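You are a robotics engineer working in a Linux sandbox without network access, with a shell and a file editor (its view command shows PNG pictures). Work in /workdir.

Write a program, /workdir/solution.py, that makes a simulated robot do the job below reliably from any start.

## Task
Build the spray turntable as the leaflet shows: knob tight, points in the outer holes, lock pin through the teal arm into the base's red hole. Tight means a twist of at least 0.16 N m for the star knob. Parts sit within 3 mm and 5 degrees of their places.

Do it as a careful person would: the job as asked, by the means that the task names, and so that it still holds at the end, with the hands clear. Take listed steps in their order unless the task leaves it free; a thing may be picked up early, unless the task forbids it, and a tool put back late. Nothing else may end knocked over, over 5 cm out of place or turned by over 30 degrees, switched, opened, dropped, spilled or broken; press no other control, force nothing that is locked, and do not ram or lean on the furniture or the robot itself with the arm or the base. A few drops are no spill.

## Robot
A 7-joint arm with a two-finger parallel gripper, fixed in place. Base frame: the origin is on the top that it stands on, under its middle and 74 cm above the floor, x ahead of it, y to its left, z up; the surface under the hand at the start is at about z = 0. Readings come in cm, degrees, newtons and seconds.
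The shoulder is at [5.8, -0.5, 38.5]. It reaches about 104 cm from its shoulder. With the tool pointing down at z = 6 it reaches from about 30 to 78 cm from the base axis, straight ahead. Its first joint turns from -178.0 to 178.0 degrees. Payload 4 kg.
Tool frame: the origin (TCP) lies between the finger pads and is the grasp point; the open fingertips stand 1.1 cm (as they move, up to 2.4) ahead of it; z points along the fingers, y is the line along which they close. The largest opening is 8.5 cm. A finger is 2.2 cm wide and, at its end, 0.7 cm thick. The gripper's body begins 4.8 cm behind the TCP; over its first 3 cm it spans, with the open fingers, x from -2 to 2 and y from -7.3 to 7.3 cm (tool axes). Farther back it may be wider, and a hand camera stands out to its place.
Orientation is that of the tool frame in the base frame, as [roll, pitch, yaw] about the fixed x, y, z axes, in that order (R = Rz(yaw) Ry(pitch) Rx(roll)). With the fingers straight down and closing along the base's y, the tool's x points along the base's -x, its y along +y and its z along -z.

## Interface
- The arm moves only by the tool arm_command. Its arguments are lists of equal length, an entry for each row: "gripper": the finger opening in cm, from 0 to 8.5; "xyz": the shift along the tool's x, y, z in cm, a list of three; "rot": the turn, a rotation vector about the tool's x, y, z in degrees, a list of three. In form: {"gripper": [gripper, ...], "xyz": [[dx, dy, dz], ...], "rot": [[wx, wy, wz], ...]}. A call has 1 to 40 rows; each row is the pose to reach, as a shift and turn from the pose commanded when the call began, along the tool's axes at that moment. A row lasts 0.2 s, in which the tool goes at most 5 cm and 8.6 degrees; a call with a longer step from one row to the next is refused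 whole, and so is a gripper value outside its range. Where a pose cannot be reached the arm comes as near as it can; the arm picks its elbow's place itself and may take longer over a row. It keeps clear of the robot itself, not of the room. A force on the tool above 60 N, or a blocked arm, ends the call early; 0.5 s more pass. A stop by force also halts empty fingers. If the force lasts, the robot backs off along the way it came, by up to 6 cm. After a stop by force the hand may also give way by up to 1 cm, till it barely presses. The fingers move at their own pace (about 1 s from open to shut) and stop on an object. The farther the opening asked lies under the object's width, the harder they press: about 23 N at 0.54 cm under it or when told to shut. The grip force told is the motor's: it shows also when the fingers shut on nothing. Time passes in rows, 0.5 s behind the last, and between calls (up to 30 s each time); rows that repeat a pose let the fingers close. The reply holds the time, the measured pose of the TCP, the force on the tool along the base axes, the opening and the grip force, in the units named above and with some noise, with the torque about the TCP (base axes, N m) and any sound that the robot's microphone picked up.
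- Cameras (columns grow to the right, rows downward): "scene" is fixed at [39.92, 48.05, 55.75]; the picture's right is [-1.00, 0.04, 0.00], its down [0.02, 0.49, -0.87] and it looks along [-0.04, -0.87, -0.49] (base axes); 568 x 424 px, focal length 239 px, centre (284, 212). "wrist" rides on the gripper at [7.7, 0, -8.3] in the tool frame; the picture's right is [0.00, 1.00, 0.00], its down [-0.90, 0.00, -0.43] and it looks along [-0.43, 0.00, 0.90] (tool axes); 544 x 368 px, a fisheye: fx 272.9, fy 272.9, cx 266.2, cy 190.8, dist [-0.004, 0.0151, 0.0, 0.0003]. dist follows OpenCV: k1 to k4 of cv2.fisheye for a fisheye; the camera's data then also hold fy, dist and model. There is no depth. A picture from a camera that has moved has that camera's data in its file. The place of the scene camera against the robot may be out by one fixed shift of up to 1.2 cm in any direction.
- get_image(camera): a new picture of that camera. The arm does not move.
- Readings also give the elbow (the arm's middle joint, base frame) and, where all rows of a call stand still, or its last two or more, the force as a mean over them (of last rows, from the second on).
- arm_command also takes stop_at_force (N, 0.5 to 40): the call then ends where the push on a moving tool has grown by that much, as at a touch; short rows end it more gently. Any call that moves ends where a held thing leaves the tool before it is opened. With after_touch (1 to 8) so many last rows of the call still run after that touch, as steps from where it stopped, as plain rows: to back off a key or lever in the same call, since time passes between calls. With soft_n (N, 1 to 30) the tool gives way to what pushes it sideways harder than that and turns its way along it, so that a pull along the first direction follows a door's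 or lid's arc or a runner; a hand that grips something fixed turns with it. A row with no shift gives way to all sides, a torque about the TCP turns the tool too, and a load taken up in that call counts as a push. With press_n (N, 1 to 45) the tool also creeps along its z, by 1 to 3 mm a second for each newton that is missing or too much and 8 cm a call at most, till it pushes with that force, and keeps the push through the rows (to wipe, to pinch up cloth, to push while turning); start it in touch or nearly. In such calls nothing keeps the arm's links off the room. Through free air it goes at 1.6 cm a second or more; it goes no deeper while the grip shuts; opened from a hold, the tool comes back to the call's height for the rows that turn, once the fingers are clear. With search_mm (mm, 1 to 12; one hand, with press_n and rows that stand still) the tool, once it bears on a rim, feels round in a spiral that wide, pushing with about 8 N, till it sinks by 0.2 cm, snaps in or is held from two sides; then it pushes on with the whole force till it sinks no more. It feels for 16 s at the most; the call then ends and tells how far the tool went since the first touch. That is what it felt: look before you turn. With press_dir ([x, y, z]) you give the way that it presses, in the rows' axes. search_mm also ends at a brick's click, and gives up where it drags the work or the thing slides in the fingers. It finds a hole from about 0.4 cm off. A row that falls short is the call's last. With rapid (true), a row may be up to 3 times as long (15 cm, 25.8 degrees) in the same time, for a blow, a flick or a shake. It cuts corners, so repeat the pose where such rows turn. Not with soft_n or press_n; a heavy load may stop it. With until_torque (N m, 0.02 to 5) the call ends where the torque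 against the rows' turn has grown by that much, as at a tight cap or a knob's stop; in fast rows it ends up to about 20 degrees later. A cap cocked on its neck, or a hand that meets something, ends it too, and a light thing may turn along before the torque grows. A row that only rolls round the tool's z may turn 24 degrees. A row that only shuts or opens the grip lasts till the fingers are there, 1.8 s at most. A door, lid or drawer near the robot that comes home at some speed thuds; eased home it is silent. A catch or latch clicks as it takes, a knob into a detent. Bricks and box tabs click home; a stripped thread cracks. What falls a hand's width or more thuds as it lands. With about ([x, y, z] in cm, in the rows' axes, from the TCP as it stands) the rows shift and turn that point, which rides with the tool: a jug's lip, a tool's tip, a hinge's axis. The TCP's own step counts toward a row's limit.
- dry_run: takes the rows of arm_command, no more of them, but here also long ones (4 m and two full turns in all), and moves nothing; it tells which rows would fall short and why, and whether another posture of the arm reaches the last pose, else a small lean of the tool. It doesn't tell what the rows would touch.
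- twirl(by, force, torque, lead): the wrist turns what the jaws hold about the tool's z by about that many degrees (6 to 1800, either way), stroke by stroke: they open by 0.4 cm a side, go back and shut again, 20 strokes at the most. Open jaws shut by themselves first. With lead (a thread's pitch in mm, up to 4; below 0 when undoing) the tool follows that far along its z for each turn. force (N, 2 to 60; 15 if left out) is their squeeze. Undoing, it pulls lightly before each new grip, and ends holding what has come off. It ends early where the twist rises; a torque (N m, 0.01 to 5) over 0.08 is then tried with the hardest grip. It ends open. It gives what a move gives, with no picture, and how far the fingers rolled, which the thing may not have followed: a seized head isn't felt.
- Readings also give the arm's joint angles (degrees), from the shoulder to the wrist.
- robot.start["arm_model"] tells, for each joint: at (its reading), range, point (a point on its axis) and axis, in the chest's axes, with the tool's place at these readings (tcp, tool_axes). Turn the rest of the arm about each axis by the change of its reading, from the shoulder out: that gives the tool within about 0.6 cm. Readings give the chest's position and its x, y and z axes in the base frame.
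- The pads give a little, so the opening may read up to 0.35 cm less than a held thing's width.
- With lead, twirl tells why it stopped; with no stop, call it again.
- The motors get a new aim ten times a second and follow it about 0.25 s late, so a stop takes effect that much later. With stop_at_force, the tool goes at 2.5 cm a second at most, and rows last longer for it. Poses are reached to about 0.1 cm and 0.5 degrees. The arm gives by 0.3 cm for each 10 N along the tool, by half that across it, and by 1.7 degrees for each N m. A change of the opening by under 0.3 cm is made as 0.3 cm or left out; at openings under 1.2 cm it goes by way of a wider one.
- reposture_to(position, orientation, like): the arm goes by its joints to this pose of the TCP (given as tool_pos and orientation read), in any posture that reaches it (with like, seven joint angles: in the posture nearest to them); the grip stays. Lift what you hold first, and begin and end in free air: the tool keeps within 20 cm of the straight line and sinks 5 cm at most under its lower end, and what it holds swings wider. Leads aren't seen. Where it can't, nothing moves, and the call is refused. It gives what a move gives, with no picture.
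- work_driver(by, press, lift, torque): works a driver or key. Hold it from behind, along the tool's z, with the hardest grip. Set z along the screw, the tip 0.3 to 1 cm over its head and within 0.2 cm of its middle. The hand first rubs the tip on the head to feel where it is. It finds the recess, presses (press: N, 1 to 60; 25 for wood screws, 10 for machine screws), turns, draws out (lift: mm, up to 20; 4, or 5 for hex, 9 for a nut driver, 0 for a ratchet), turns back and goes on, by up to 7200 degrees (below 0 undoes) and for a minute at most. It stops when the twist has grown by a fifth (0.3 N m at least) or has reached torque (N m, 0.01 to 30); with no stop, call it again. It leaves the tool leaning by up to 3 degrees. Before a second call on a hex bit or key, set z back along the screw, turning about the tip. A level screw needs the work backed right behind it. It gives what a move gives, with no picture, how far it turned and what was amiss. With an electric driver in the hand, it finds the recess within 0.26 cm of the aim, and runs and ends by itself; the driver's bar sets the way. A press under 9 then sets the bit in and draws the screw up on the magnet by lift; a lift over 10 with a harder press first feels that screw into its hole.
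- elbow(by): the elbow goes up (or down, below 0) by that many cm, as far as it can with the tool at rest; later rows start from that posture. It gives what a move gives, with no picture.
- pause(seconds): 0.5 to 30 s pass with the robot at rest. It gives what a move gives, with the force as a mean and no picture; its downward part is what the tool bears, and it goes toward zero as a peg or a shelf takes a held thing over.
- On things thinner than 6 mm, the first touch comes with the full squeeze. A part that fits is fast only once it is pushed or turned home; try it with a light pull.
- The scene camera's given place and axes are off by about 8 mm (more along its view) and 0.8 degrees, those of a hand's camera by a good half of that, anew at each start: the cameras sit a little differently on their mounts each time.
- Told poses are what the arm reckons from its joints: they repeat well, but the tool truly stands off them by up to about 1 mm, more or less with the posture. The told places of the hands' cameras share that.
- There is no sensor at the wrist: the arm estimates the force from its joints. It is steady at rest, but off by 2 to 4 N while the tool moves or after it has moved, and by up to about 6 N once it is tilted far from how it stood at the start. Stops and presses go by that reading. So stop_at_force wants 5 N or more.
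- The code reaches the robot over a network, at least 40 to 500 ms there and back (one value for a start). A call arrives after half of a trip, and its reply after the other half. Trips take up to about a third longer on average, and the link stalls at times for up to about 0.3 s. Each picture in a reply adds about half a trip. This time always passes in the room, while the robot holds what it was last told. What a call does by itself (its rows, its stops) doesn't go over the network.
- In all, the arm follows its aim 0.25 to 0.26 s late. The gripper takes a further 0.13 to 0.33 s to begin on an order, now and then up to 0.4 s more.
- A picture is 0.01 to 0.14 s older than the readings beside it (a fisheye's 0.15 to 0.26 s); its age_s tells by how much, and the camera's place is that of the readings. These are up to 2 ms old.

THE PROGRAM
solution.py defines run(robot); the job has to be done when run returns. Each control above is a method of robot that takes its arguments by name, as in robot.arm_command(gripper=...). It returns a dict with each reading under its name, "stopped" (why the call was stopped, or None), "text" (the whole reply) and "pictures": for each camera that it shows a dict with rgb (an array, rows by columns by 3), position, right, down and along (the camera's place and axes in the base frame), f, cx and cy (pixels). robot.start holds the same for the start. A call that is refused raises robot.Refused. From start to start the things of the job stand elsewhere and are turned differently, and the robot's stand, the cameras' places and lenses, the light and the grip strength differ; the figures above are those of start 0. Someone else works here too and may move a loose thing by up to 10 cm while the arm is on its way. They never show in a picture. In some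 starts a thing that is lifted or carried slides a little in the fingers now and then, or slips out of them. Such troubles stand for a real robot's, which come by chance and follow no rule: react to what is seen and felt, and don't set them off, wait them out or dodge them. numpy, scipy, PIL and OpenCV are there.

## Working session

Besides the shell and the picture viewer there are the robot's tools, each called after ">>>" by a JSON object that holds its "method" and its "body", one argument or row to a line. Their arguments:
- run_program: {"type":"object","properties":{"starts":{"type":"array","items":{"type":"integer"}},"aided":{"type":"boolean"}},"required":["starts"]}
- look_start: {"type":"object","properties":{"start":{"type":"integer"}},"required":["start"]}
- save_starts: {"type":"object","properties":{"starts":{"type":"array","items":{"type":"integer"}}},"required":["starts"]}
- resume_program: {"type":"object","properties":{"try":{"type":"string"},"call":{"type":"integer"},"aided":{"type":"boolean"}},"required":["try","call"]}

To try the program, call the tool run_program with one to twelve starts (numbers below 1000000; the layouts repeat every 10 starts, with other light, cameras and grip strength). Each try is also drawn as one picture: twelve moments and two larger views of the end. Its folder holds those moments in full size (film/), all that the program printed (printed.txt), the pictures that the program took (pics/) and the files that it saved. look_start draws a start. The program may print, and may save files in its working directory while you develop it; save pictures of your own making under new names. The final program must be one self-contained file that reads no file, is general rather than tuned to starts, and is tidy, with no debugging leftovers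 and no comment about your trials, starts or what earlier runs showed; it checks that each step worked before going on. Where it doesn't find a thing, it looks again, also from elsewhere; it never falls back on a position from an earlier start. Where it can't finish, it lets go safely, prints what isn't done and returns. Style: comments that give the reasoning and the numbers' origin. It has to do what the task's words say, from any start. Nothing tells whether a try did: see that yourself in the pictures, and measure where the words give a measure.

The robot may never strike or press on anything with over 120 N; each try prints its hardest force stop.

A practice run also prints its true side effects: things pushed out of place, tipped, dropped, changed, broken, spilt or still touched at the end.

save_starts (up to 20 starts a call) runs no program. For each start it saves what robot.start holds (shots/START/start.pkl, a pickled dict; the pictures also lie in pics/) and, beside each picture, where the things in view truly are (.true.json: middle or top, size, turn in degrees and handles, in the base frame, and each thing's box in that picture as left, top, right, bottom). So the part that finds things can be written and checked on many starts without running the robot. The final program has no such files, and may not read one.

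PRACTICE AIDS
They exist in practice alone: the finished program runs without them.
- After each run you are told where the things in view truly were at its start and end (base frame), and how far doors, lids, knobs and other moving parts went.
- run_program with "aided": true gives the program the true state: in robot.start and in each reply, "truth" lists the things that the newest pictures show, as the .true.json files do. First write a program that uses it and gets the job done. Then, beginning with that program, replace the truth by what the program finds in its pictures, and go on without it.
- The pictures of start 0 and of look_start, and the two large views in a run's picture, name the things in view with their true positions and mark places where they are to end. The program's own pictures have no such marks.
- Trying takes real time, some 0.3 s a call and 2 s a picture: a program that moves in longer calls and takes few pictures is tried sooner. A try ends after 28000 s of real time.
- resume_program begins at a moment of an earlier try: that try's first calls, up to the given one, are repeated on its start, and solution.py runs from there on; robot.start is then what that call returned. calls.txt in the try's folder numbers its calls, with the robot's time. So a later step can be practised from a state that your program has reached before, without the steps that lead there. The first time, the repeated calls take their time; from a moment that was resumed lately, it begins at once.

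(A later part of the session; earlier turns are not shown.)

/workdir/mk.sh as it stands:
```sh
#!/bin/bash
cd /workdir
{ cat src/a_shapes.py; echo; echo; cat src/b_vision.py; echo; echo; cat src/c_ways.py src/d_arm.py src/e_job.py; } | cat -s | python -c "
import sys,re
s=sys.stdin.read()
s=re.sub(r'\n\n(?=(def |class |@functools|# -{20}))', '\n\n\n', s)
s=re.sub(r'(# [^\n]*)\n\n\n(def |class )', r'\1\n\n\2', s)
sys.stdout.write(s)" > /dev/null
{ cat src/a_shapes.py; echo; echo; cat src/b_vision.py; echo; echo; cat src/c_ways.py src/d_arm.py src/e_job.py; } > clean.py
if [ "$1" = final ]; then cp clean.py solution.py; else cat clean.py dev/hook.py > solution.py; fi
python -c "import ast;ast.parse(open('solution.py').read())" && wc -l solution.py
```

```bash
cd /workdir; tail -n +331 src/e_job.py
```

```text
    def deliveries(self, thing, hand, hold, seats):
        """Ways on which a thing, so held, gets to one of the seats, as (way, seat, fall)."""
        for landing, seat, fall in self.bench.landings(thing, hold, seats, thing is self.load)[:10]:
            ways = self.bench.routes(hand, landing, thing.model.width, thing, hold, self.home())
            for way in itertools.islice(ways, 3):
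                yield way, seat, fall

    def plan(self, thing, seats, barred):
        """A way to a grip from which the thing can be taken to one of the seats, and its hold; or None.
        The kinds of hold that fit none of the seats are added to the barred ones."""
        tried = collections.Counter()
        for hand, hold in self.bench.grips(thing, barred):
            # Grips that hold the thing alike land alike: a few of each kind are enough.
            kind = kind_of(hold)
            tried[kind] += 1
            if kind in barred or tried[kind] > 3:
                continue
            if not self.bench.landings(thing, hold, seats):
                barred.add(kind)
                continue
            approach = None
            for onward, _, _ in self.deliveries(thing, hand, hold, seats):
                approach = approach or next(filter(self.arm.reaches, itertools.islice(
                    self.routes(self.arm.pose, hand, thing), 3)), None)
                if not approach:
                    break
                if self.arm.reaches(approach + onward):
                    return approach, hold
            if len(tried.keys() - barred) > 60:
                break

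    def berths(self, thing, seats):
        """Places on the table from which a part can be taken to one of the seats, if it can't as it lies."""
        here, barred, berths = thing.pose, set(), []
        if (thing.model in BARS or abs(here[4]) > 45) and not self.plan(thing, seats, barred):
            for pose in itertools.islice(self.bench.berths(thing), 900):
                thing.pose = pose
                if self.plan(thing, seats, barred):
                    berths.append(Seat(Thing(None, pose), pose[2], -0.5, 0.3, turn=0))
                thing.pose = here
                if len(berths) == 6:
                    break
        return berths

    def pick(self, thing, seats):
        model = thing.model
        for _ in range(3):
            way, hold = self.plan(thing, seats, set()) or (None, None)
            if not way:
                if not self.nudge(thing):
                    self.mistakes.append((model, thing.pose))
                thing.lose()
                raise Setback(f"there is no way to take the {model.name} to its place from where it lay")
            thing.pose = carried(way[-1], hold)
            self.arm.jaws = model.width + SPARE
            self.arm.move(*way[:-1])
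            if self.spot(thing) < 0.6:
                break
        # The last looks come when the fingertips are just above the thing.
        rise = 0.8 + model.bite + (model.width / 2 if abs(thing.pose[4]) > 45 else model.skin[:, 2].max())
        for _ in range(3):
            self.arm.move(moved(hand_for(thing.pose, hold), up=rise))
            if self.spot(thing) < 0.3:
                break
        else:
            raise Setback(f"the {model.name} is not found twice in the same place")
        grip = hand_for(thing.pose, hold)
        self.arm.move(moved(grip, up=rise))
        if self.lower(grip, 10) > 0.25:
            raise Setback(f"the fingers met something beside the {model.name}")
        self.arm.set_jaws(0)
        width = self.arm.opening
        if abs(width - model.width) > (0.2 if model in RINGS else 0.5):
            self.arm.set_jaws(min(max(model.width, width) + SPARE, 8.5))
            raise Setback(f"the jaws shut to {width:.1f} cm, which is not the {model.name}'s width")
        self.load, self.source = thing, Seat(Thing(None, thing.pose), thing.pose[2], 4.0, 0.3, turn=0)
        self.grasp = self.hold = hold_of(self.arm.pose, thing.pose) * [1, 0, 1, 0, 1]

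    def nudge(self, thing):
        """Push a part that the fingers can't get round into the open; tell whether there was a way."""
        self.arm.jaws = 0
        for start, end in itertools.islice(self.bench.pushes(thing), 40):
            for way in itertools.islice(self.routes(self.arm.pose, start), 3):
                back = end + (start - end) / np.linalg.norm(start - end)
                out = self.bench.way_up(back, 0, thing, None) or [back, start, way[-2]]
                if self.arm.reaches(way + [end] + out):
                    self.arm.move(*way[:-1])
                    if self.spot(thing) > 1:
                        return self.nudge(thing)
                    self.arm.move(moved(start, up=3))
                    if self.lower(start, 10) < 0.25:
                        self.arm.move(end, touch=10)
                        self.arm.move(*out)
                    return True
        return False

    def check_grip(self):
        if self.arm.opening < self.load.model.width - 0.9:
            thing, self.load = self.load, None
            thing.pose = carried(self.arm.pose, self.hold)
            # Lost right over its seat, it may have fallen into place.
            if self.unchecked and apart(thing.pose, self.unchecked[1].pose(0)) > 8:
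                self.unchecked = None
            thing.lose()
            raise Setback(f"the {thing.model.name} has left the fingers")

    def deliver(self, seats):
        """Carry the load over one of the seats, put it in and let go."""
        thing = self.load
        for _ in range(5):
            way, seat, fall = next((option for option in self.deliveries(thing, self.arm.pose, self.hold, seats)
                                    if self.arm.reaches(option[0])), (None, None, None))
            if way is None:
                raise Setback(f"there is no way to the {thing.model.name}'s place with this grip")
            self.unchecked = (thing, seat) if seat.anchor.model else None
            self.arm.move(*way[:-1])
            hand = self.line_up(seat, carried(way[-1], self.hold)[3], fall)
            if hand is not None:
                above = self.arm.pose[2]
                self.arm.move(at_height(hand, above - 1.5 * bool(seat.along)))
                if (self.lock if seat is self.lock_hole else self.insert)(hand):
                    self.let_go()
                    # A hand that leans steeply may only get out the way that it came.
                    if not any(self.routes(self.arm.pose, self.home())):
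                        self.arm.move(*way[-2:0:-1])
                    return
                self.arm.move(at_height(self.arm.pose, above))
                self.look()
        raise Setback(f"the {thing.model.name} doesn't go in")

    def line_up(self, seat, heading, fall):
        """Bring the load just over its seat. Returns the hand's pose for letting go, or None if
        the load has slid so far that the way has to be planned anew."""
        planned = self.hold
        # From lower down a peg would hide its hole.
        hover = seat.mouth + (2.2 if seat.along else 0.7) - self.load.model.skin[:, 2].min()
        for round_ in range(4):
            # The load and its seat are measured in one picture, so that the arm's own errors cancel.
            self.track(seat, self.look())
            above, hand = (hand_for(at_height(seat.pose(heading), z), self.hold) for z in (hover, seat.height + fall))
            if (np.abs(self.hold - planned) > [0.5, 1, 0.5, 9, 5]).any() or np.isinf(strain(hand, 1.5)):
                return None
            if round_ and (np.abs(wrap(above - self.arm.pose)) < [0.15, 0.15, 0.9, 3, 3]).all():
                break
            self.arm.move(above)
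        return hand

    def insert(self, hand):
        """Lower the load into its seat; tell whether it went all the way."""
        if self.lower(hand) < 0.25:
            return True
        self.arm.feel_in(8)
        return self.lower(at_height(self.arm.pose, hand[2])) < 0.25

    def lock(self, hand):
        """Put the pin through the teal arm, swing the cross with it and feel for the red hole."""
        through = hand[2] + DISC_TOP + 0.5 - (carried(hand, self.hold)[2] - PIN_DROP)
        if not self.insert(at_height(hand, through)):
            return False
        start, axis = at_height(self.arm.pose, through), self.base.pose
        pin, swung = carried(start, self.hold)[:3] - axis[:3], 0
        off = wrap(axis[3] - self.teal.pose[3])

        def swing(angle):
            return start + [*(Rotation.from_euler("z", angle, degrees=True).apply(pin) - pin), 0, 0]

        # The pin's tip finds the hole from 0.15 cm off, which is 1.6 degrees of the cross.
        for angle in off + 2.5 * np.array([0, 1, -1, 2, -2, 3, -3, 4, -4, 5, -5]):
            self.arm.move(*map(swing, np.linspace(swung, angle, int(abs(angle - swung) / 8) + 2)), touch=12)
            for bar in (self.teal, self.wood):
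                bar.pose = moved(bar.pose, turn=angle - swung)
            swung = angle
            if self.lower(at_height(self.arm.pose, hand[2])) < 0.4:
                return True
            self.arm.move(at_height(self.arm.pose, through))
        return False

    def let_go(self):
        thing, self.load = self.load, None
        thing.pose = carried(self.arm.pose, self.hold)
        self.arm.set_jaws(thing.model.width + SPARE - 0.3)
        self.arm.move(moved(self.arm.pose, up=max(4, CARRY + 2.5 - self.arm.pose[2])))

    def put_back(self):
        """Return the load to where it came from, or else set it down on a free spot of the table."""
        try:
            self.deliver([self.source])
        except Setback:
            if self.load:
                self.set_down()
        self.unchecked = None

    def set_down(self):
        self.rise()
        skin = self.skin()
        spots = [self.base.pose[:3] + distance * level(side) for distance in (16, 24, 32) for side in range(0, 360, 30)]
        hands = np.array([[*spot, bearing(spot) + turn, 0] for spot in spots for turn in (0, 45, -45, 90, -90)])
        hands[:, 2] -= skin[:, 2].min()
        free = (self.bench.gaps(hands, skin, self.load)[:, 1:].min(1) > 1.5) & np.isfinite(strain(hands))
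        if not self.travel(moved(hand, up=CARRY) for hand in hands[free]):
            raise Setback(f"there is no room to set the {self.load.model.name} down")
        self.lower(at_height(self.arm.pose, hands[0, 2]))
        self.let_go()

    # The steps -------------------------------------------------------------------------------

    def accept(self):
        """The part that left the hand at a seat, if it is seen to sit there."""
        (thing, seat), known = self.unchecked, self.unchecked[0].pose
        thing.seat, thing.pose = seat, seat.pose((thing.last_seen if known is None else known)[3])
        good = False
        try:
            good = self.confirm(thing)
            self.unchecked = None
        finally:
            if not good:
                thing.seat = None
                thing.lose()
        if not good:
            raise Setback(f"the {thing.model.name} is not seen in its place")
        return thing

    def install(self, model, seats):
        seats = [seat for seat in seats if all(thing.seat is not seat for thing in self.fitted())]
        if not self.load and not self.unchecked:
            # A point that lies needs the most room to be put in, so it gets the first choice.
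            thing = min((thing for thing in self.all(model) if not thing.seat), key=lambda thing: (
                np.inf if thing.pose is None else apart(thing.pose, self.base.pose) - abs(thing.pose[4])))
            if thing.pose is None:
                self.seek(thing)
            for _ in range(2):
                berths = self.berths(thing, seats)
                if not berths:
                    break
                self.pick(thing, berths)
                self.deliver(berths)
            self.pick(thing, seats)
        if self.load:
            self.deliver(seats)
        return self.accept()

    def tighten(self):
        """Take the knob anew, squarely, and turn it until the twist rises."""
        knob = self.knob
        self.arm.jaws = KNOB.width + SPARE
        # This grip is deep enough for the knob's whole way down the thread.
        height = KNOB_TIGHT - KNOB.bite + tip_reach(KNOB.width)
        grip = np.array([*self.base.pose[:2], height, bearing(self.base.pose), 0])
        if not self.travel([moved(grip, up=4)]):
            raise Setback("there is no way to the knob")
        self.track_turntable([self.look()])
        grip[:2] = self.base.pose[:2]
        self.arm.move(moved(grip, up=4))
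        if self.lower(grip, 10) > 0.25:
            raise Setback("the fingers met something beside the knob")
        for _ in range(8 * 360 // STROKE):
            self.arm.move(moved(grip, turn=STROKE / 2))
            if self.arm.twist(STROKE, TWIST, PITCH):
                break
        else:
            raise Setback("the knob turns without getting tight")
        self.arm.move(moved(self.arm.pose, up=4.5))
        knob.seat = Seat(self.base, KNOB_TIGHT, STUD_TOP)
        if not self.confirm(knob):
            raise Setback("the knob is not down on the washer")
        return knob

    def recover(self, attempt):
        if self.load:
            try:
                self.check_grip()
            except Setback as trouble:
                print(f"  {trouble}")
        self.rise()
        if self.load and attempt % 2:
            self.put_back()
        self.survey(attempt)

    def persist(self, name):
        for attempt in range(ATTEMPTS):
            try:
                if attempt:
                    self.recover(attempt - 1)
                self.done[name] = self.steps[name]()
                return
            except Setback as trouble:
                print(f"{name}: {trouble}")
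        raise Setback(f"{name} failed {ATTEMPTS} times")

    def build(self):
        self.begin()
        self.make_room()
        for _ in range(2):
            for name in self.steps:
                if name not in self.done:
                    self.persist(name)
            # The pin and the points only stand in their holes: a last look shows that they still do.
            views = self.survey()
            for name, thing in list(self.done.items()):
                if thing.model in (PIN, POINT) and not (self.sits(thing, views) or self.confirm(thing)):
                    thing.seat = None
                    thing.lose()
                    del self.done[name]
            if len(self.done) == len(self.steps):
                return

    def withdraw(self):
        """End with an empty hand, clear of the work."""
        if self.load:
            self.rise()
            self.put_back()
        if self.leaflet.pose is not None and self.arm.pose[2] < 30:
            self.rise()
            self.travel([self.home()])


def run(robot):
    job = Job(robot)
    for part in (job.build, job.withdraw):
        try:
            part()
        except Setback as trouble:
            print(f"Stopped: {trouble}.")
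    left = [name for name in job.steps if name not in job.done]
    print("Not done: " + ", ".join(left) + "." if left else "The turntable is built.")
```

```bash
cd /workdir; cat dev/hook.py; cat dev/drop.py; cat lg.sh; cat ed.py; ./mk.sh
```

```text
# ---- development hook (not part of the final program) ----
import pickle, time, traceback
np.set_printoptions(precision=2, suppress=True, linewidth=200)
_NAMES={'turntable base':(BASE,-4.1),'lower cross arm':(TEAL,0),'upper cross arm':(WOOD,0),'bearing race':(RACE,0),'roller cage':(CAGE,0),'nylon washer':(NYLON,0),'star knob':(KNOB,.8),'lock pin':(PIN,2.7),'painting point':(POINT,-.7),'point block':(BLOCK,-1.2),'bearing board':(BOARD,-.8)}
class _D: truth=[]; n=0; calls=0; job=None; t0=time.time(); f=None; t=0
def _log(*a):
    if _D.f is None: _D.f=open('log.txt','w',buffering=1)
    print('%4.0f c%d'%(_D.t,_D.calls),*a,file=_D.f)
def _err(model,pose):
    if pose is None: return 'none'
    c=[t for t in _D.truth if _NAMES.get(t['name'],[0])[0] is model]
    if not c: return str(pose)
    t=min(c,key=lambda t:np.linalg.norm(np.array(t['centre'])-pose[:3]))
    e=pose[:3]-_NAMES[t['name']][1]*axes(pose)[:,2]-t['centre']
    return f"{pose} err{e}"+(f" a{(pose[3]-t['yaw']+model.period/2)%model.period-model.period/2:.1f}" if model.period>60 else '')+f" tilt{t.get('tilt')}"
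class _Robot:
    def __init__(s,r): s.r=r; s.start=r.start; s.Refused=r.Refused
    def __getattr__(s,name):
        def f(**kw):
            _D.calls+=1
            try: r=getattr(s.r,name)(**kw)
            except s.r.Refused as e: _log('REFUSED',name,e); raise
            _D.t=r.get('time_s',_D.t)
            if name=='get_image':
                _D.n+=1; _D.truth=r.get('truth',[]); j=_D.job
                r['dev']=dict(mount=j.mount,opening=j.arm.opening,load=j.load and j.load.model.name,hold=j.hold,things=[(t.model.name,t.pose,bool(t.seat)) for t in j.bench.things])
                pickle.dump(r,open('%03d.pkl'%_D.n,'wb')); _log('  pic',_D.n)
            elif name=='dry_run':
                if 'short' in r['text']: _log('  dry',r['text'][:150])
            else:
                extra=[l[:170] for l in r['text'].split('\n') if not l.startswith(('hardest','stops so','time_s','tool_pos','orient','contact_f','moment','opening','finger_f','joint','elbow','chest','mean force'))]
                if extra or name!='arm_command' or 'stop_at_force' in kw or 'press_n' in kw:
                    _log('  ',name[:5],{k:v for k,v in kw.items() if k in('stop_at_force','press_n','by')},r['tool_pos'],'F',r['contact_force'],'o',r['opening'],np.round(r['joint angles']).astype(int),extra or '')
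                _D.side=max(getattr(_D,'side',0),abs((r['elbow']-SHOULDER)@level(posture(pose_of(r['tool_pos'],Rotation.from_euler('xyz',r['orientation'],degrees=True).as_matrix()@AS_TOOL))[0]+90)))
            return r
        return f
def _wrap(cls,name,after):
    old=getattr(cls,name)
    def f(self,*a,**k):
        t=time.process_time()
        try: r=old(self,*a,**k)
        except Setback as e: _log('SETBACK in',name,e); raise
        if r is None and name=='plan' or r==[] and name=='berths' if not isinstance(r,(np.ndarray,np.generic)) else False: return r
        _log(name,after(self,r,*a),'(%.0fs)'%(time.process_time()-t) if time.process_time()-t>2 else ''); return r
    setattr(cls,name,f)
_wrap(Job,'take_stock',lambda s,r,*a:'mount %s\n'%s.mount+'\n'.join('        %s %s'%(t.model.name,_err(t.model,t.pose)) for t in s.bench.things[1:] if not t.seat))
_wrap(Job,'spot',lambda s,r,t:f'{t.model.name} {r:.2f} '+_err(t.model,t.pose))
_wrap(Job,'measure_hold',lambda s,r,v:f's{r:.2f} {s.hold} '+_err(s.load.model,s.load.pose))
_wrap(Job,'track',lambda s,r,seat,v:_err(seat.anchor.model,seat.anchor.pose) if seat.anchor.model else '')
_wrap(Job,'plan',lambda s,r,t,*a:f'{t.model.name} hand {r[0][-1]} hold {r[1]} n{len(r[0])}' if r else 'noplan')
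_wrap(Job,'berths',lambda s,r,t,*a:f'{[b.anchor.pose for b in r]}')
_wrap(Job,'pick',lambda s,r,*a:f'{s.hold} o{s.arm.opening}')
_wrap(Job,'insert',lambda s,r,hand:f'{r} {s.arm.pose-hand} hand {hand}')
_wrap(Job,'seek',lambda s,r,t:_err(t.model,t.pose))
_wrap(Job,'make_room',lambda s,r:f'{s.leaflet.pose}')
_wrap(Job,'confirm',lambda s,r,t:f'{t.model.name} {r} '+_err(t.model,t.pose))
_wrap(Job,'persist',lambda s,r,name:('=================== '+name+' elbow %.0f'%_D.side,setattr(_D,'side',0))[0])
_wrap(Job,'put_back',lambda s,r:'')
_wrap(Job,'sits',lambda s,r,t,v:f'{t.model.name} {r} share {_D.fit[1]:.2f} {_D.fit[0]-t.seat.pose(t.pose[3])}')
_fit=fit
def fit(*a,**k):
    _D.fit=_fit(*a,**k); return _D.fit
_init=Job.__init__
def _init2(s,robot): _init(s,robot); _D.job=s
Job.__init__=_init2
_run=run
def run(robot):
    _run(_Robot(robot)); print('real %.0f'%(time.time()-_D.t0))

# ---- development: let parts fall on the way, to practise the recovery ----
_DROP=(KNOB,)
_deliver=Job.deliver; _fell=set(); _move=Arm.move
def _deliver2(self,seats):
    t=self.load
    if t.model in _DROP and seats[0].anchor.model and id(t) not in _fell and sum(x.model is t.model and id(x) in _fell for x in self.bench.things)<3:
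        _fell.add(id(t)); g=np.random.default_rng(int(abs(self.mount[0])*1e6)+len(_fell))
        def move(arm,*way,**kw):
            Arm.move=_move
            hands=sweep([arm.pose,*way]); k=int(min(g.integers(2,12),len(hands)-2))
            arm.move(*hands[:k+1]); arm.jaws=t.model.width+1; arm.move(*hands[k+1:k+3]); arm.set_jaws(0)
            _log('DROPPED',t.model.name,arm.pose); raise Setback('let fall for practice')
        Arm.move=move
    try: return _deliver(self,seats)
    finally: Arm.move=_move
Job.deliver=_deliver2
#!/bin/bash
# lg.sh run 'from-regex' nlines
awk -v pat="$2" '$0~pat{p=1} p' runs/$1/log.txt | grep -v "^        " | grep -v "SETBACK in install" | awk '/  pic /{pic=$4; next} {if(pic){printf "p%s ",pic; pic=""} print}' | sed -e 's/np.float64//g; s/stopped in row/row/; s/the force on the tool changed by as much as was asked.*/TOUCH/; s/\([0-9]\.[0-9][0-9]\)[0-9]*/\1/g; s/  */ /g; s/painting //' | cut -c1-${4:-170} | head -${3:-60}
def sub(f,a,b):
    s=open(f).read(); assert s.count(a)==1,(f,a,s.count(a)); open(f,'w').write(s.replace(a,b))
def method(f,name,new):
    """replace a whole method/function"""
    import re
    s=open(f).read(); m=re.search(r'^( *)def '+name+r'\(',s,re.M); assert m,name
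    ind=len(m.group(1)); rest=s[m.end():]
    e=re.search(r'\n\n+(?= {0,%d}\S)'%ind,rest)
    end=m.end()+e.start() if e else len(s.rstrip('\n'))
    open(f,'w').write(s[:m.start()]+new.strip('\n')+s[end:])
A,B,C,D,J=[f'src/{n}.py' for n in ('a_shapes','b_vision','c_ways','d_arm','e_job')]
H='dev/hook.py'
1783 solution.py
```

>>> {"method": "run_program", "body": {
  "starts": [60,61,62,63,64,65,66,67,68,69],
  "aided": false
}}

```text
start 60: the program ran to its end; ended at 726 s after 367 calls; force stops 0; side effects: none; picture: runs/021_start60/film.png
truly, at the start (base frame, cm): turntable base middle [51.9, -11.7, 4.1], turned -46.0 degrees; bearing race middle [80.2, -18.6, 1.8], turned 170.0 degrees; roller cage middle [78.9, -25.7, 1.9], turned 170.0 degrees; bearing race middle [72.3, -17.1, 1.8], turned 170.0 degrees; lower cross arm middle [63.8, -45.0, 0.9], turned 131.0 degrees; upper cross arm middle [22.6, 0.9, 0.9], turned 132.0 degrees; nylon washer middle [71.0, -24.2, 1.8], turned 170.0 degrees; lock pin middle [35.2, 8.0, 4.4], turned 150.0 degrees; painting point middle [47.8, 7.6, 3.7], turned 150.0 degrees; painting point middle [44.8, 2.4, 3.7], turned 150.0 degrees; painting point middle [43.0, 10.4, 3.7], turned 150.0 degrees; painting point middle [40.0, 5.2, 3.7], turned 150.0 degrees; star knob middle [38.2, 13.1, 3.8], turned 150.0 degrees; point block middle [41.5, 7.8, 1.2], turned 150.0 degrees; bearing board middle [75.6, -21.4, 0.8], turned 170.0 degrees; leaflet middle [26.7, -35.9, 13.3], turned 123.0 degrees
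truly, at the end (base frame, cm): turntable base middle [51.9, -11.7, 4.1], turned -46.0 degrees; lower cross arm middle [51.9, -11.7, 5.4], turned 133.0 degrees; upper cross arm middle [51.9, -11.7, 5.4], turned -137.0 degrees; nylon washer middle [51.9, -11.7, 6.5], turned 153.0 degrees; lock pin middle [55.6, -15.7, 4.5], turned 120.0 degrees; painting point middle [62.8, -1.5, 7.5], turned 118.0 degrees; painting point middle [41.6, -0.8, 7.5], turned 121.0 degrees; painting point middle [62.1, -22.6, 7.5], turned 106.0 degrees; painting point middle [40.9, -21.9, 7.5], turned 60.0 degrees; star knob middle [51.9, -11.7, 8.2], turned 136.0 degrees; point block middle [41.4, 7.8, 1.2], turned 150.0 degrees; bearing board middle [75.2, -21.0, 0.8], turned 174.0 degrees; leaflet middle [26.7, -35.9, 13.3], turned 123.0 degrees
The turntable is built.
real 1068

start 61: the program ran to its end; ended at 266 s after 224 calls; force stops 0; side effects: none; picture: runs/021_start61/film.png
truly, at the start (base frame, cm): turntable base middle [35.0, 30.0, 4.1], turned 147.0 degrees; bearing race middle [66.2, 47.7, 1.8], turned -169.0 degrees; roller cage middle [67.6, 40.6, 1.9], turned -169.0 degrees; bearing race middle [58.4, 46.2, 1.8], turned -169.0 degrees; lower cross arm middle [67.6, 27.1, 0.9], turned 171.0 degrees; upper cross arm middle [5.0, 26.5, 0.9], turned -180.0 degrees; nylon washer middle [59.7, 39.1, 1.8], turned -169.0 degrees; lock pin middle [-1.8, 34.8, 4.4], turned 173.0 degrees; painting point middle [17.6, 42.9, 2.8], turned 73.0 degrees; painting point middle [9.2, 33.6, 3.7], turned 173.0 degrees; painting point middle [4.4, 40.1, 3.7], turned 173.0 degrees; painting point middle [3.7, 34.2, 3.7], turned 173.0 degrees; star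 knob middle [-1.1, 40.8, 3.8], turned 173.0 degrees; leaflet middle [41.4, 2.3, 13.3], turned 172.0 degrees; bearing board middle [63.0, 43.4, 0.8], turned -169.0 degrees
truly, at the end (base frame, cm): turntable base middle [35.0, 30.0, 4.1], turned 147.0 degrees; lower cross arm middle [35.0, 30.0, 5.4], turned 146.0 degrees; upper cross arm middle [35.0, 30.0, 5.4], turned 56.0 degrees; nylon washer middle [59.7, 39.1, 1.8], turned -170.0 degrees; lock pin middle [-1.8, 34.8, 4.4], turned 173.0 degrees; painting point middle [17.6, 42.9, 2.8], turned 73.0 degrees; painting point middle [9.2, 33.6, 3.7], turned 173.0 degrees; painting point middle [4.4, 40.1, 3.7], turned 173.0 degrees; painting point middle [3.7, 34.2, 3.7], turned 173.0 degrees; star knob middle [-1.1, 40.8, 3.8], turned 173.0 degrees; leaflet middle [41.4, 2.3, 13.3], turned 172.0 degrees; point block middle [4.1, 37.2, 1.2], turned 173.0 degrees; bearing board middle [63.0, 43.3, 0.8], turned -170.0 degrees
wooden arm: the arm fell short of its way
wooden arm: the arm fell short of its way
wooden arm: the arm fell short of its way
wooden arm: the arm fell short of its way
wooden arm: the arm fell short of its way
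wooden arm: the arm fell short of its way
wooden arm: the arm fell short of its way
Stopped: wooden arm failed 7 times.
Stopped: the arm fell short of its way.
Not done: wooden arm, nylon washer, star knob, tightening the knob, lock pin, painting point 1, painting point 2, painting point 3, painting point 4.
real 454

start 62: the program ran to its end; ended at 776 s after 397 calls; force stops 0; side effects: none; picture: runs/021_start62/film.png
truly, at the start (base frame, cm): turntable base middle [28.6, 41.0, 4.1], turned 13.0 degrees; bearing race middle [47.7, 6.6, 1.8], turned 56.0 degrees; roller cage middle [41.7, 10.6, 1.9], turned 56.0 degrees; bearing race middle [52.2, 13.3, 1.8], turned 56.0 degrees; lower cross arm middle [29.7, 9.6, 0.9], turned 88.0 degrees; upper cross arm middle [24.4, 75.2, 0.9], turned 92.0 degrees; nylon washer middle [46.2, 17.3, 1.8], turned 56.0 degrees; lock pin middle [34.5, 67.4, 4.4], turned 105.0 degrees; painting point middle [43.2, 58.4, 3.7], turned 105.0 degrees; painting point middle [37.4, 56.8, 3.7], turned 105.0 degrees; painting point middle [41.7, 63.7, 3.7], turned 105.0 degrees; painting point middle [35.9, 62.1, 3.7], turned 105.0 degrees; star knob middle [40.3, 69.0, 3.8], turned 105.0 degrees; leaflet middle [5.0, 44.3, 13.3], turned 94.0 degrees
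truly, at the end (base frame, cm): turntable base middle [28.6, 41.0, 4.1], turned 13.0 degrees; lower cross arm middle [28.5, 41.0, 5.4], turned -168.0 degrees; upper cross arm middle [28.6, 41.0, 5.4], turned 102.0 degrees; lock pin middle [33.9, 42.2, 4.5], turned 91.0 degrees; painting point middle [43.2, 44.2, 7.5], turned 91.0 degrees; painting point middle [31.7, 26.3, 7.5], turned 91.0 degrees; painting point middle [13.9, 37.9, 7.5], turned 90.0 degrees; painting point middle [25.5, 55.7, 7.5], turned 120.0 degrees; star knob middle [28.6, 41.0, 8.2], turned 98.0 degrees; leaflet middle [1.8, 43.9, 13.3], turned 94.0 degrees; point block middle [38.6, 62.8, 1.2], turned 105.0 degrees
The turntable is built.
real 1131

start 63: the program ran to its end; ended at 889 s after 362 calls; force stops 0; side effects: none; picture: runs/021_start63/film.png
truly, at the start (base frame, cm): turntable base middle [45.5, -12.0, 4.1], turned -147.0 degrees; bearing race middle [80.0, -33.8, 1.8], turned 142.0 degrees; roller cage middle [75.5, -39.4, 1.9], turned 142.0 degrees; bearing race middle [73.7, -28.8, 1.8], turned 142.0 degrees; lower cross arm middle [59.6, -39.7, 0.9], turned 139.0 degrees; upper cross arm middle [22.0, 5.1, 0.9], turned 117.0 degrees; nylon washer middle [69.2, -34.5, 1.8], turned 142.0 degrees; lock pin middle [34.1, 26.2, 4.4], turned 112.0 degrees; painting point middle [43.8, 18.2, 3.7], turned 112.0 degrees; painting point middle [38.2, 16.0, 3.7], turned 112.0 degrees; painting point middle [41.7, 23.3, 3.7], turned 112.0 degrees; painting point middle [36.2, 21.1, 3.7], turned 112.0 degrees; star knob middle [39.7, 28.4, 3.8], turned 112.0 degrees; point block middle [39.0, 22.2, 1.2], turned 112.0 degrees
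truly, at the end (base frame, cm): turntable base middle [45.5, -12.0, 4.1], turned -147.0 degrees; lower cross arm middle [45.5, -12.0, 5.4], turned -147.0 degrees; upper cross arm middle [45.6, -12.0, 5.4], turned 123.0 degrees; nylon washer middle [45.6, -12.0, 6.5], turned 86.0 degrees; lock pin middle [41.0, -15.0, 4.5], turned 66.0 degrees; painting point middle [53.7, -24.6, 7.5], turned 21.0 degrees; painting point middle [37.4, 0.5, 7.5], turned 50.0 degrees; painting point middle [33.0, -20.2, 7.5], turned 55.0 degrees; painting point middle [58.1, -3.9, 7.5], turned 81.0 degrees; star knob middle [45.5, -12.0, 8.2], turned 18.0 degrees; leaflet middle [28.2, -32.3, 13.3], turned 140.0 degrees
The turntable is built.
real 1217

start 64: the program ran to its end; ended at 715 s after 378 calls; force stops 0; side effects: none; picture: runs/021_start64/film.png
truly, at the start (base frame, cm): turntable base middle [44.2, 15.0, 4.1], turned -131.0 degrees; bearing race middle [40.2, -14.0, 1.8], turned 48.0 degrees; roller cage middle [34.8, -9.2, 1.9], turned 48.0 degrees; bearing race middle [45.5, -8.0, 1.8], turned 48.0 degrees; lower cross arm middle [15.6, -7.5, 0.9], turned -127.0 degrees; upper cross arm middle [58.2, 44.9, 0.9], turned 33.0 degrees; nylon washer middle [40.1, -3.2, 1.8], turned 48.0 degrees; lock pin middle [66.2, 37.5, 4.4], turned 66.0 degrees; painting point middle [67.3, 25.0, 3.7], turned 66.0 degrees; painting point middle [61.8, 27.4, 3.7], turned 66.0 degrees; painting point middle [69.5, 30.0, 3.7], turned 66.0 degrees; painting point middle [64.0, 32.4, 3.7], turned 66.0 degrees; star knob middle [71.7, 35.1, 3.8], turned 66.0 degrees; bearing board middle [40.2, -8.6, 0.8], turned 48.0 degrees
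truly, at the end (base frame, cm): turntable base middle [44.2, 15.0, 4.1], turned -131.0 degrees; lower cross arm middle [44.1, 15.0, 5.4], turned -131.0 degrees; upper cross arm middle [44.2, 15.0, 5.4], turned -42.0 degrees; nylon washer middle [44.2, 15.0, 6.5], turned 108.0 degrees; lock pin middle [40.5, 10.8, 4.5], turned 49.0 degrees; painting point middle [32.9, 24.9, 7.5], turned 96.0 degrees; painting point middle [54.0, 26.2, 7.5], turned 64.0 degrees; painting point middle [34.2, 3.7, 7.5], turned 34.0 degrees; painting point middle [55.4, 5.0, 7.5], turned 28.0 degrees; star knob middle [44.2, 15.0, 8.2], turned 45.0 degrees; bearing board middle [40.1, -9.1, 0.8], turned 48.0 degrees; point block middle [66.6, 31.1, 1.2], turned 66.0 degrees
upper bearing race: there is no way to take the bearing race to its place from where it lay
The turntable is built.
real 1055

start 65: the program ran to its end; ended at 801 s after 422 calls; force stops 0; side effects: none; picture: runs/021_start65/film.png
truly, at the start (base frame, cm): turntable base middle [45.0, -4.8, 4.1], turned -75.0 degrees; bearing race middle [84.2, -14.8, 1.8], turned 138.0 degrees; roller cage middle [79.4, -20.1, 1.9], turned 138.0 degrees; bearing race middle [78.3, -9.4, 1.8], turned 138.0 degrees; lower cross arm middle [71.1, -28.0, 0.9], turned -47.0 degrees; upper cross arm middle [23.3, 17.5, 0.9], turned 122.0 degrees; nylon washer middle [73.5, -14.8, 1.8], turned 138.0 degrees; lock pin middle [36.8, 26.9, 4.4], turned 170.0 degrees; painting point middle [48.7, 31.0, 3.7], turned 170.0 degrees; painting point middle [47.7, 25.1, 3.7], turned 170.0 degrees; painting point middle [24.6, 38.9, 2.8], turned 155.0 degrees; painting point middle [42.3, 26.0, 3.7], turned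 170.0 degrees; star knob middle [37.9, 32.8, 3.8], turned 170.0 degrees; point block middle [42.8, 28.9, 1.2], turned 170.0 degrees
truly, at the end (base frame, cm): turntable base middle [45.0, -4.8, 4.1], turned -75.0 degrees; lower cross arm middle [45.1, -4.8, 5.4], turned -76.0 degrees; upper cross arm middle [45.0, -4.8, 5.4], turned -166.0 degrees; nylon washer middle [45.1, -4.8, 6.5], turned 91.0 degrees; lock pin middle [46.4, -10.1, 4.5], turned 93.0 degrees; painting point middle [30.5, -8.4, 7.5], turned 126.0 degrees; painting point middle [59.6, -1.2, 7.5], turned 141.0 degrees; painting point middle [41.4, 9.8, 7.5], turned 108.0 degrees; painting point middle [48.7, -19.3, 7.5], turned 110.0 degrees; star knob middle [45.0, -4.8, 8.2], turned 92.0 degrees; leaflet middle [28.4, -24.1, 13.3], turned 137.0 degrees
wooden arm: the wooden arm lies 10 cm from where it was
The turntable is built.
real 1287

start 66: the program ran to its end; ended at 819 s after 423 calls; force stops 0; side effects: none; picture: runs/021_start66/film.png
truly, at the start (base frame, cm): turntable base middle [50.8, -7.0, 4.1], turned 28.0 degrees; bearing race middle [81.5, -14.2, 1.8], turned 131.0 degrees; roller cage middle [76.0, -18.9, 1.9], turned 131.0 degrees; bearing race middle [76.3, -8.1, 1.8], turned 131.0 degrees; lower cross arm middle [67.2, -34.3, 0.9], turned 145.0 degrees; upper cross arm middle [27.6, 15.3, 0.9], turned 136.0 degrees; nylon washer middle [70.8, -12.8, 1.8], turned 131.0 degrees; lock pin middle [39.2, 23.3, 4.4], turned 110.0 degrees; painting point middle [48.6, 14.9, 3.7], turned 110.0 degrees; painting point middle [42.9, 12.9, 3.7], turned 110.0 degrees; painting point middle [46.7, 20.1, 3.7], turned 110.0 degrees; painting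 point middle [41.0, 18.1, 3.7], turned 110.0 degrees; star knob middle [44.8, 25.3, 3.8], turned 110.0 degrees; leaflet middle [30.3, -32.0, 13.3], turned 130.0 degrees
truly, at the end (base frame, cm): turntable base middle [50.8, -7.0, 4.1], turned 27.0 degrees; lower cross arm middle [50.8, -7.0, 5.4], turned -154.0 degrees; upper cross arm middle [50.8, -7.0, 5.4], turned 117.0 degrees; nylon washer middle [50.8, -7.0, 6.5], turned 69.0 degrees; lock pin middle [55.7, -4.5, 4.5], turned 78.0 degrees; painting point middle [57.6, -20.4, 7.5], turned 109.0 degrees; painting point middle [64.2, -0.4, 7.5], turned 53.0 degrees; painting point middle [37.4, -13.7, 7.5], turned 49.0 degrees; painting point middle [44.1, 6.4, 7.5], turned 95.0 degrees; star knob middle [50.8, -7.0, 8.2], turned 15.0 degrees; leaflet middle [30.3, -32.0, 13.3], turned 130.0 degrees; point block middle [43.8, 19.0, 1.2], turned 110.0 degrees; bearing board middle [76.2, -13.5, 0.8], turned 131.0 degrees
upper bearing race: the bearing race is not found twice in the same place
wooden arm: stopped in row 7: the held thing left the tool; the commanded pose is now the measured one
  the wooden arm has left the fingers
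The turntable is built.
real 1131

start 67: the program ran to its end; ended at 816 s after 425 calls; force stops 0; side effects: none; picture: runs/021_start67/film.png
truly, at the start (base frame, cm): turntable base middle [46.9, -2.6, 4.1], turned 84.0 degrees; bearing race middle [79.7, -9.0, 1.8], turned 172.0 degrees; roller cage middle [78.7, -16.1, 1.9], turned 172.0 degrees; bearing race middle [71.8, -7.9, 1.8], turned 172.0 degrees; lower cross arm middle [64.8, -28.1, 0.9], turned 122.0 degrees; upper cross arm middle [19.1, 18.0, 0.9], turned 132.0 degrees; nylon washer middle [70.8, -15.0, 1.8], turned 172.0 degrees; lock pin middle [30.6, 21.3, 4.4], turned 154.0 degrees; painting point middle [46.8, 31.3, 1.1], turned -86.0 degrees; painting point middle [40.4, 16.4, 3.7], turned 154.0 degrees; painting point middle [38.1, 24.2, 3.7], turned 154.0 degrees; painting point middle [35.5, 18.8, 3.7], turned 154.0 degrees; star knob middle [33.2, 26.6, 3.8], turned 154.0 degrees; point block middle [36.8, 21.5, 1.2], turned 154.0 degrees
truly, at the end (base frame, cm): turntable base middle [46.9, -2.6, 4.1], turned 84.0 degrees; lower cross arm middle [47.0, -2.6, 5.4], turned -96.0 degrees; upper cross arm middle [47.0, -2.6, 5.4], turned 174.0 degrees; nylon washer middle [46.9, -2.6, 6.5], turned -99.0 degrees; lock pin middle [47.5, 2.9, 4.5], turned 163.0 degrees; painting point middle [48.5, 12.3, 7.5], turned -24.0 degrees; painting point middle [61.9, -4.1, 7.5], turned 124.0 degrees; painting point middle [32.1, -1.0, 7.5], turned 124.0 degrees; painting point middle [45.4, -17.6, 7.5], turned 94.0 degrees; star knob middle [46.9, -2.6, 8.2], turned 152.0 degrees; leaflet middle [26.6, -22.8, 13.3], turned 121.0 degrees; point block middle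 [36.8, 21.4, 1.2], turned 154.0 degrees
wooden arm: the wooden arm is not seen in its place
The turntable is built.
real 1106

start 68: the program ran to its end; ended at 712 s after 376 calls; force stops 0; side effects: none; picture: runs/021_start68/film.png
truly, at the start (base frame, cm): turntable base middle [44.7, -2.4, 4.1], turned -41.0 degrees; bearing race middle [83.7, -19.6, 1.8], turned 159.0 degrees; roller cage middle [81.1, -26.3, 1.9], turned 159.0 degrees; bearing race middle [76.2, -16.7, 1.8], turned 159.0 degrees; lower cross arm middle [65.7, -31.0, 0.9], turned 139.0 degrees; upper cross arm middle [20.8, 15.2, 0.9], turned 141.0 degrees; nylon washer middle [73.6, -23.4, 1.8], turned 159.0 degrees; lock pin middle [39.0, 28.0, 4.4], turned 126.0 degrees; painting point middle [50.4, 22.6, 3.7], turned 126.0 degrees; painting point middle [45.5, 19.1, 3.7], turned 126.0 degrees; painting point middle [47.1, 27.0, 3.7], turned 126.0 degrees; painting point middle [42.3, 23.5, 3.7], turned 126.0 degrees; star knob middle [43.9, 31.5, 3.8], turned 126.0 degrees; leaflet middle [36.6, -30.2, 13.3], turned 148.0 degrees; point block middle [44.7, 25.3, 1.2], turned 126.0 degrees
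truly, at the end (base frame, cm): turntable base middle [44.7, -2.4, 4.1], turned -41.0 degrees; lower cross arm middle [44.7, -2.4, 5.4], turned 140.0 degrees; upper cross arm middle [44.7, -2.4, 5.4], turned 50.0 degrees; nylon washer middle [44.7, -2.4, 6.5], turned -95.0 degrees; lock pin middle [48.9, -6.0, 4.5], turned 61.0 degrees; painting point middle [35.0, -13.9, 7.5], turned 96.0 degrees; painting point middle [56.1, -12.1, 7.5], turned 112.0 degrees; painting point middle [33.3, 7.3, 7.5], turned 113.0 degrees; painting point middle [54.4, 9.0, 7.5], turned 112.0 degrees; star knob middle [44.7, -2.4, 8.2], turned 152.0 degrees; leaflet middle [36.6, -30.2, 13.3], turned 148.0 degrees; point block middle [44.6, 25.2, 1.2], turned 126.0 degrees
The turntable is built.
real 1017

start 69: the program ran to its end; ended at 1080 s after 533 calls; force stops 0; side effects: none; picture: runs/021_start69/film.png
truly, at the start (base frame, cm): turntable base middle [44.3, -18.0, 4.1], turned 53.0 degrees; bearing race middle [74.4, -22.2, 1.8], turned 171.0 degrees; roller cage middle [73.3, -29.3, 1.9], turned 171.0 degrees; bearing race middle [66.5, -21.0, 1.8], turned 171.0 degrees; lower cross arm middle [56.8, -46.5, 0.9], turned 127.0 degrees; upper cross arm middle [23.0, 1.2, 0.9], turned 140.0 degrees; nylon washer middle [65.4, -28.1, 1.8], turned 171.0 degrees; lock pin middle [32.0, 16.6, 4.4], turned 109.0 degrees; painting point middle [41.3, 8.1, 3.7], turned 109.0 degrees; painting point middle [35.6, 6.2, 3.7], turned 109.0 degrees; painting point middle [39.5, 13.3, 3.7], turned 109.0 degrees; painting point middle [33.8, 11.4, 3.7], turned 109.0 degrees; star knob middle [37.7, 18.5, 3.8], turned 109.0 degrees; bearing board middle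 [69.9, -25.1, 0.8], turned 171.0 degrees; leaflet middle [21.9, -37.6, 13.3], turned 136.0 degrees
truly, at the end (base frame, cm): turntable base middle [44.3, -18.0, 4.1], turned 53.0 degrees; lower cross arm middle [44.3, -18.0, 5.4], turned -127.0 degrees; upper cross arm middle [44.3, -18.0, 5.4], turned 143.0 degrees; nylon washer middle [44.3, -18.0, 6.5], turned -143.0 degrees; lock pin middle [47.6, -13.6, 4.5], turned 94.0 degrees; painting point middle [56.3, -27.0, 7.5], turned 94.0 degrees; painting point middle [35.3, -30.0, 7.5], turned 79.0 degrees; painting point middle [32.3, -9.0, 7.5], turned 80.0 degrees; painting point middle [53.2, -6.0, 7.5], turned 95.0 degrees; star knob middle [44.3, -18.0, 8.2], turned 2.0 degrees; leaflet middle [21.9, -37.6, 13.3], turned 136.0 degrees; bearing board middle [69.9, -25.1, 0.8], turned 171.0 degrees
lower bearing race: stopped in row 9: the held thing left the tool; the commanded pose is now the measured one
  the bearing race has left the fingers
lower bearing race: the jaws shut to 2.2 cm, which is not the bearing race's width
upper bearing race: stopped in row 4: the held thing left the tool; the commanded pose is now the measured one
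  the bearing race has left the fingers
upper bearing race: the jaws shut to 0.0 cm, which is not the bearing race's width
upper bearing race: the jaws shut to 0.0 cm, which is not the bearing race's width
teal arm: stopped in row 5: the held thing left the tool; the commanded pose is now the measured one
  the teal arm has left the fingers
The turntable is built.
real 1543
```

```bash
cd /workdir; ./lg.sh 021_start61 '= teal arm' 60 260; tail -n 40 runs/021_start61/calls.txt | cut -c1-200
```

```text
 162 c102 persist =================== teal arm elbow 6 
 162 c103 dry would fall short: row 12, 13, 14, 15, 16, 17 (row 12: the arm would meet the robot's body; short by 0.5 cm and 1.0 degrees; another posture of the arm
 162 c104 dry would fall short: row 19, 20, 21, 22, 23, 24 (row 19: the arm would meet the robot's body; short by 0.4 cm and 0.0 degrees; another posture of the arm
 162 c105 dry would fall short: row 12, 13, 14, 15, 16, 17, 18, 19, 20, 21, 22, 23, 24 (row 12: the arm would meet the robot's body; short by 0.6 cm and 0.0 degrees
 162 c106 dry would fall short: row 12, 13, 14, 15, 16 (row 12: the arm would meet the robot's body; short by 0.4 cm and 1.0 degrees; another posture of the arm rea
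 162 c107 dry would fall short: row 19, 20, 21, 22, 23 (row 19: the arm would meet the robot's body; short by 0.4 cm and 0.0 degrees; another posture of the arm rea
 162 c108 dry would fall short: row 12, 13, 14, 15, 16, 17, 18, 19, 20, 21, 22, 23 (row 12: the arm would meet the robot's body; short by 0.6 cm and 0.0 degrees; an
 162 c110 plan wooden arm hand [ 14.51 25.71 2.81 -0.2 -35. ] hold [-5.28 0. -6.03 0. 35. ] n6 
 162 c111 dry would fall short: row 31, 32 (row 31: the arm would meet the robot's body; short by 0.0 cm and 11.0 degrees; another posture of the arm reaches the la
 162 c112 dry would fall short: row 27, 28, 36, 37, 38, 39, 40 (row 27: joint 7 at its end (1 is at the shoulder); short by 0.0 cm and 10.0 degrees; another posture
 162 c114 plan wooden arm hand [ 14.09 26.71 2.72 179.8 10. ] hold [ 6.67 0. -3.02 0. -10. ] n7 
 162 c116 plan wooden arm hand [ 14.08 23.24 2.72 -0.2 -10. ] hold [-6.67 0. -3.02 0. 10. ] n6 
 162 c117 dry would fall short: row 31, 32, 33 (row 31: the arm would meet the robot's body; short by 0.0 cm and 10.0 degrees; another posture of the arm reaches th
 162 c118 dry would fall short: row 27, 35, 36, 37, 38, 39, 40 (row 27: joint 7 at its end (1 is at the shoulder); short by 0.0 cm and 5.0 degrees; another posture 
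 162 c119 dry would fall short: row 31, 32, 33, 34, 35, 36, 37 (row 31: the arm would meet the robot's body; short by 0.0 cm and 7.0 degrees; another posture of the
 162 c120 dry would fall short: row 31, 32, 33 (row 31: the arm would meet the robot's body; short by 0.0 cm and 10.0 degrees; another posture of the arm reaches th
 162 c121 dry would fall short: row 27, 28, 37, 38, 39, 40 (row 27: joint 7 at its end (1 is at the shoulder); short by 0.2 cm and 11.0 degrees; another posture of 
 162 c122 dry would fall short: row 32, 33, 34, 35, 36, 37, 38 (row 32: the arm would meet the robot's body; short by 0.0 cm and 7.0 degrees; another posture of the
 162 c124 plan wooden arm hand [15.48 24.7 2.46 -0.2 -5. ] hold [-6.86 0. -2.17 0. 5. ] n6 
 162 c125 dry would fall short: row 14, 15, 16, 17 (row 14: the arm would meet the robot's body; short by 2.3 cm and 0.0 degrees; another posture of the arm reaches
 162 c126 dry would fall short: row 20, 21, 22, 23 (row 20: the arm would meet the robot's body; short by 2.3 cm and 0.0 degrees; another posture of the arm reaches
 162 c127 dry would fall short: row 12, 13, 14, 15, 16, 17, 18, 19, 20, 21, 22, 23 (row 12: the arm would meet the robot's body; short by 0.4 cm and 0.0 degrees; an
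 162 c128 dry would fall short: row 14, 15, 16, 17 (row 14: the arm would meet the robot's body; short by 2.3 cm and 0.0 degrees; another posture of the arm reaches
 162 c129 dry would fall short: row 20, 21, 22, 23 (row 20: the arm would meet the robot's body; short by 2.3 cm and 0.0 degrees; another posture of the arm reaches
 162 c130 dry would fall short: row 12, 13, 14, 15, 16, 17, 18, 19, 20, 21, 22, 23 (row 12: the arm would meet the robot's body; short by 0.4 cm and 0.0 degrees; an
 162 c131 dry would fall short: row 14, 15, 16, 17 (row 14: the arm would meet the robot's body; short by 2.2 cm and 0.0 degrees; another posture of the arm reaches
 162 c132 dry would fall short: row 21, 22, 23, 24 (row 21: the arm would meet the robot's body; short by 2.2 cm and 0.0 degrees; another posture of the arm reaches
 162 c133 dry would fall short: row 13, 14, 15, 16, 17, 18, 21, 22, 23, 24 (row 13: the arm would meet the robot's body; short by 0.2 cm and 5.0 degrees; another po
 162 c134 dry would fall short: row 12, 13, 14, 15, 16 (row 12: the arm would meet the robot's body; short by 0.6 cm and 1.0 degrees; another posture of the arm rea
 162 c135 dry would fall short: row 19, 20, 21, 22, 23 (row 19: the arm would meet the robot's body; short by 0.6 cm and 0.0 degrees; another posture of the arm rea
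 162 c136 dry would fall short: row 12, 13, 14, 15, 16, 17, 18, 19, 20, 21, 22, 23 (row 12: the arm would meet the robot's body; short by 0.9 cm and 0.0 degrees; an
 162 c138 plan wooden arm hand [ 14.18 27.29 2.87 11.8 -30. ] hold [-5.61 0. -5.51 0. 30. ] n6 
 162 c139 dry would fall short: row 12, 13, 14, 15, 16, 17 (row 12: the arm would meet the robot's body; short by 1.0 cm and 2.0 degrees; another posture of the arm
 162 c140 dry would fall short: row 18, 19, 20, 21, 22, 23 (row 18: the arm would meet the robot's body; short by 1.0 cm and 0.0 degrees; another posture of the arm
 162 c141 dry would fall short: row 31, 32, 33, 34, 35, 36 (row 31: the arm would meet the robot's body; short by 0.9 cm and 2.0 degrees; another posture of the arm
 162 c142 dry would fall short: row 12, 13, 14, 15, 16 (row 12: the arm would meet the robot's body; short by 1.0 cm and 2.0 degrees; another posture of the arm rea
 162 c143 dry would fall short: row 18, 19, 20, 21, 22 (row 18: the arm would meet the robot's body; short by 0.9 cm and 0.0 degrees; another posture of the arm rea
 162 c144 dry would fall short: row 31, 32, 33, 34, 35 (row 31: the arm would meet the robot's body; short by 0.7 cm and 2.0 degrees; another posture of the arm rea
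 162 c145 dry would fall short: row 30, 31, 32 (row 30: the arm would meet the robot's body; short by 0.0 cm and 14.0 degrees; another posture of the arm reaches th
 162 c146 dry would fall short: row 25, 26, 35, 36, 37, 38, 39, 40 (row 25: joint 7 at its end (1 is at the shoulder); short by 0.0 cm and 11.0 degrees; another pos
 162 c147 dry would fall short: row 31, 34, 35, 36, 37, 38, 39, 40 (row 31: joint 6, 7 at its end (1 is at the shoulder); short by 0.1 cm and 5.0 degrees; another p
 162 c148 dry would fall short: row 35, 36, 37, 38, 39, 40 (row 35: the arm would meet the robot's body; short by 0.8 cm and 9.0 degrees; another posture of the arm
 162 c149 dry would fall short: row 25, 26, 37, 38, 39, 40 (row 25: joint 6, 7 at its end (1 is at the shoulder); short by 0.1 cm and 10.0 degrees; another posture 
 162 c150 dry would fall short: row 36, 37, 38, 39, 40 (row 36: the arm would meet the robot's body; short by 1.5 cm and 10.0 degrees; another posture of the arm re
 162 c151 dry would fall short: row 30, 31, 32 (row 30: the arm would meet the robot's body; short by 0.0 cm and 14.0 degrees; another posture of the arm reaches th
 162 c152 dry would fall short: row 25, 26, 35, 36, 37, 38, 39, 40 (row 25: joint 7 at its end (1 is at the shoulder); short by 0.0 cm and 11.0 degrees; another pos
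 162 c153 dry would fall short: row 31, 34, 35, 36, 37, 38, 39, 40 (row 31: joint 6, 7 at its end (1 is at the shoulder); short by 0.1 cm and 5.0 degrees; another p
 162 c155 plan wooden arm hand [ 12.97 26.46 2.92 11.8 -10. ] hold [-6.67 0. -3.23 0. 10. ] n6 
 162 c155 berths [array([ 6.73, 25.73, 0.9 , -0.2 , 0. ]), array([ 7. , 26.73, 0.9 , -0.2 , 0. ]), array([ 6.99, 23.27, 0.9 , -0.2 , 0. ]), array([ 8.46, 24.73, 0.9 , -0.2 , 0. ]), array([ 6.73, 25.73, 0.9 , 11.8 , 0. ]), array([ 5.99, 25. , 0.9 , 11.8 , 0. ])
 162 c156 dry would fall short: row 31, 32, 33, 34 (row 31: the arm would meet the robot's body; short by 0.0 cm and 22.0 degrees; another posture of the arm reache
 162 c157 dry would fall short: row 27, 34, 35, 36, 37, 38, 39, 40 (row 27: joint 7 at its end (1 is at the shoulder); short by 0.0 cm and 7.0 degrees; another post
 162 c158 dry would fall short: row 32, 33, 34 (row 32: the arm would meet the robot's body; short by 0.0 cm and 22.0 degrees; another posture of the arm reaches th
 162 c159 dry would fall short: row 31, 32, 33, 34 (row 31: the arm would meet the robot's body; short by 0.0 cm and 28.0 degrees; another posture of the arm reache
 162 c160 dry would fall short: row 27, 32, 33, 34, 35, 36, 37, 38, 39, 40 (row 27: joint 7 at its end (1 is at the shoulder); short by 0.0 cm and 9.0 degrees; anot
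 162 c161 dry would fall short: row 32, 33, 34, 35 (row 32: the arm would meet the robot's body; short by 0.0 cm and 28.0 degrees; another posture of the arm reache
 162 c162 dry would fall short: row 31, 32, 33 (row 31: the arm would meet the robot's body; short by 0.0 cm and 14.0 degrees; another posture of the arm reaches th
 162 c163 dry would fall short: row 27, 35, 36, 37, 38, 39, 40 (row 27: joint 7 at its end (1 is at the shoulder); short by 0.0 cm and 5.0 degrees; another posture 
 162 c164 dry would fall short: row 32, 33 (row 32: the arm would meet the robot's body; short by 0.0 cm and 14.0 degrees; another posture of the arm reaches the la
 162 c165 dry would fall short: row 31, 32, 33 (row 31: the arm would meet the robot's body; short by 0.0 cm and 17.0 degrees; another posture of the arm reaches th
 162 c166 dry would fall short: row 27, 28, 35, 36, 37, 38, 39, 40 (row 27: joint 7 at its end (1 is at the shoulder); short by 0.0 cm and 13.0 degrees; another pos
185 214.2 s get_image
186 215.8 s arm_command
187 216.0 s get_image
188 217.5 s arm_command
189 218.8 s arm_command
190 220.2 s arm_command
191 222.1 s arm_command
192 222.5 s dry_run
193 222.7 s dry_run
194 223.1 s dry_run
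195 223.3 s dry_run
196 225.5 s arm_command
197 227.0 s elbow
198 227.3 s get_image
199 229.4 s arm_command
200 231.6 s elbow
201 231.8 s get_image
202 233.7 s arm_command
203 235.9 s arm_command
204 237.4 s arm_command
205 237.7 s dry_run
206 240.4 s arm_command
207 243.2 s arm_command
208 245.7 s arm_command
209 246.0 s get_image
210 247.5 s arm_command
211 247.7 s get_image
212 249.3 s arm_command
213 251.6 s arm_command
214 255.8 s arm_command
215 257.4 s arm_command
216 258.7 s arm_command
217 259.6 s arm_command
218 260.6 s arm_command
219 261.5 s arm_command
220 262.5 s arm_command
221 263.4 s arm_command
222 264.3 s arm_command
223 265.3 s arm_command
224 266.3 s arm_command
```

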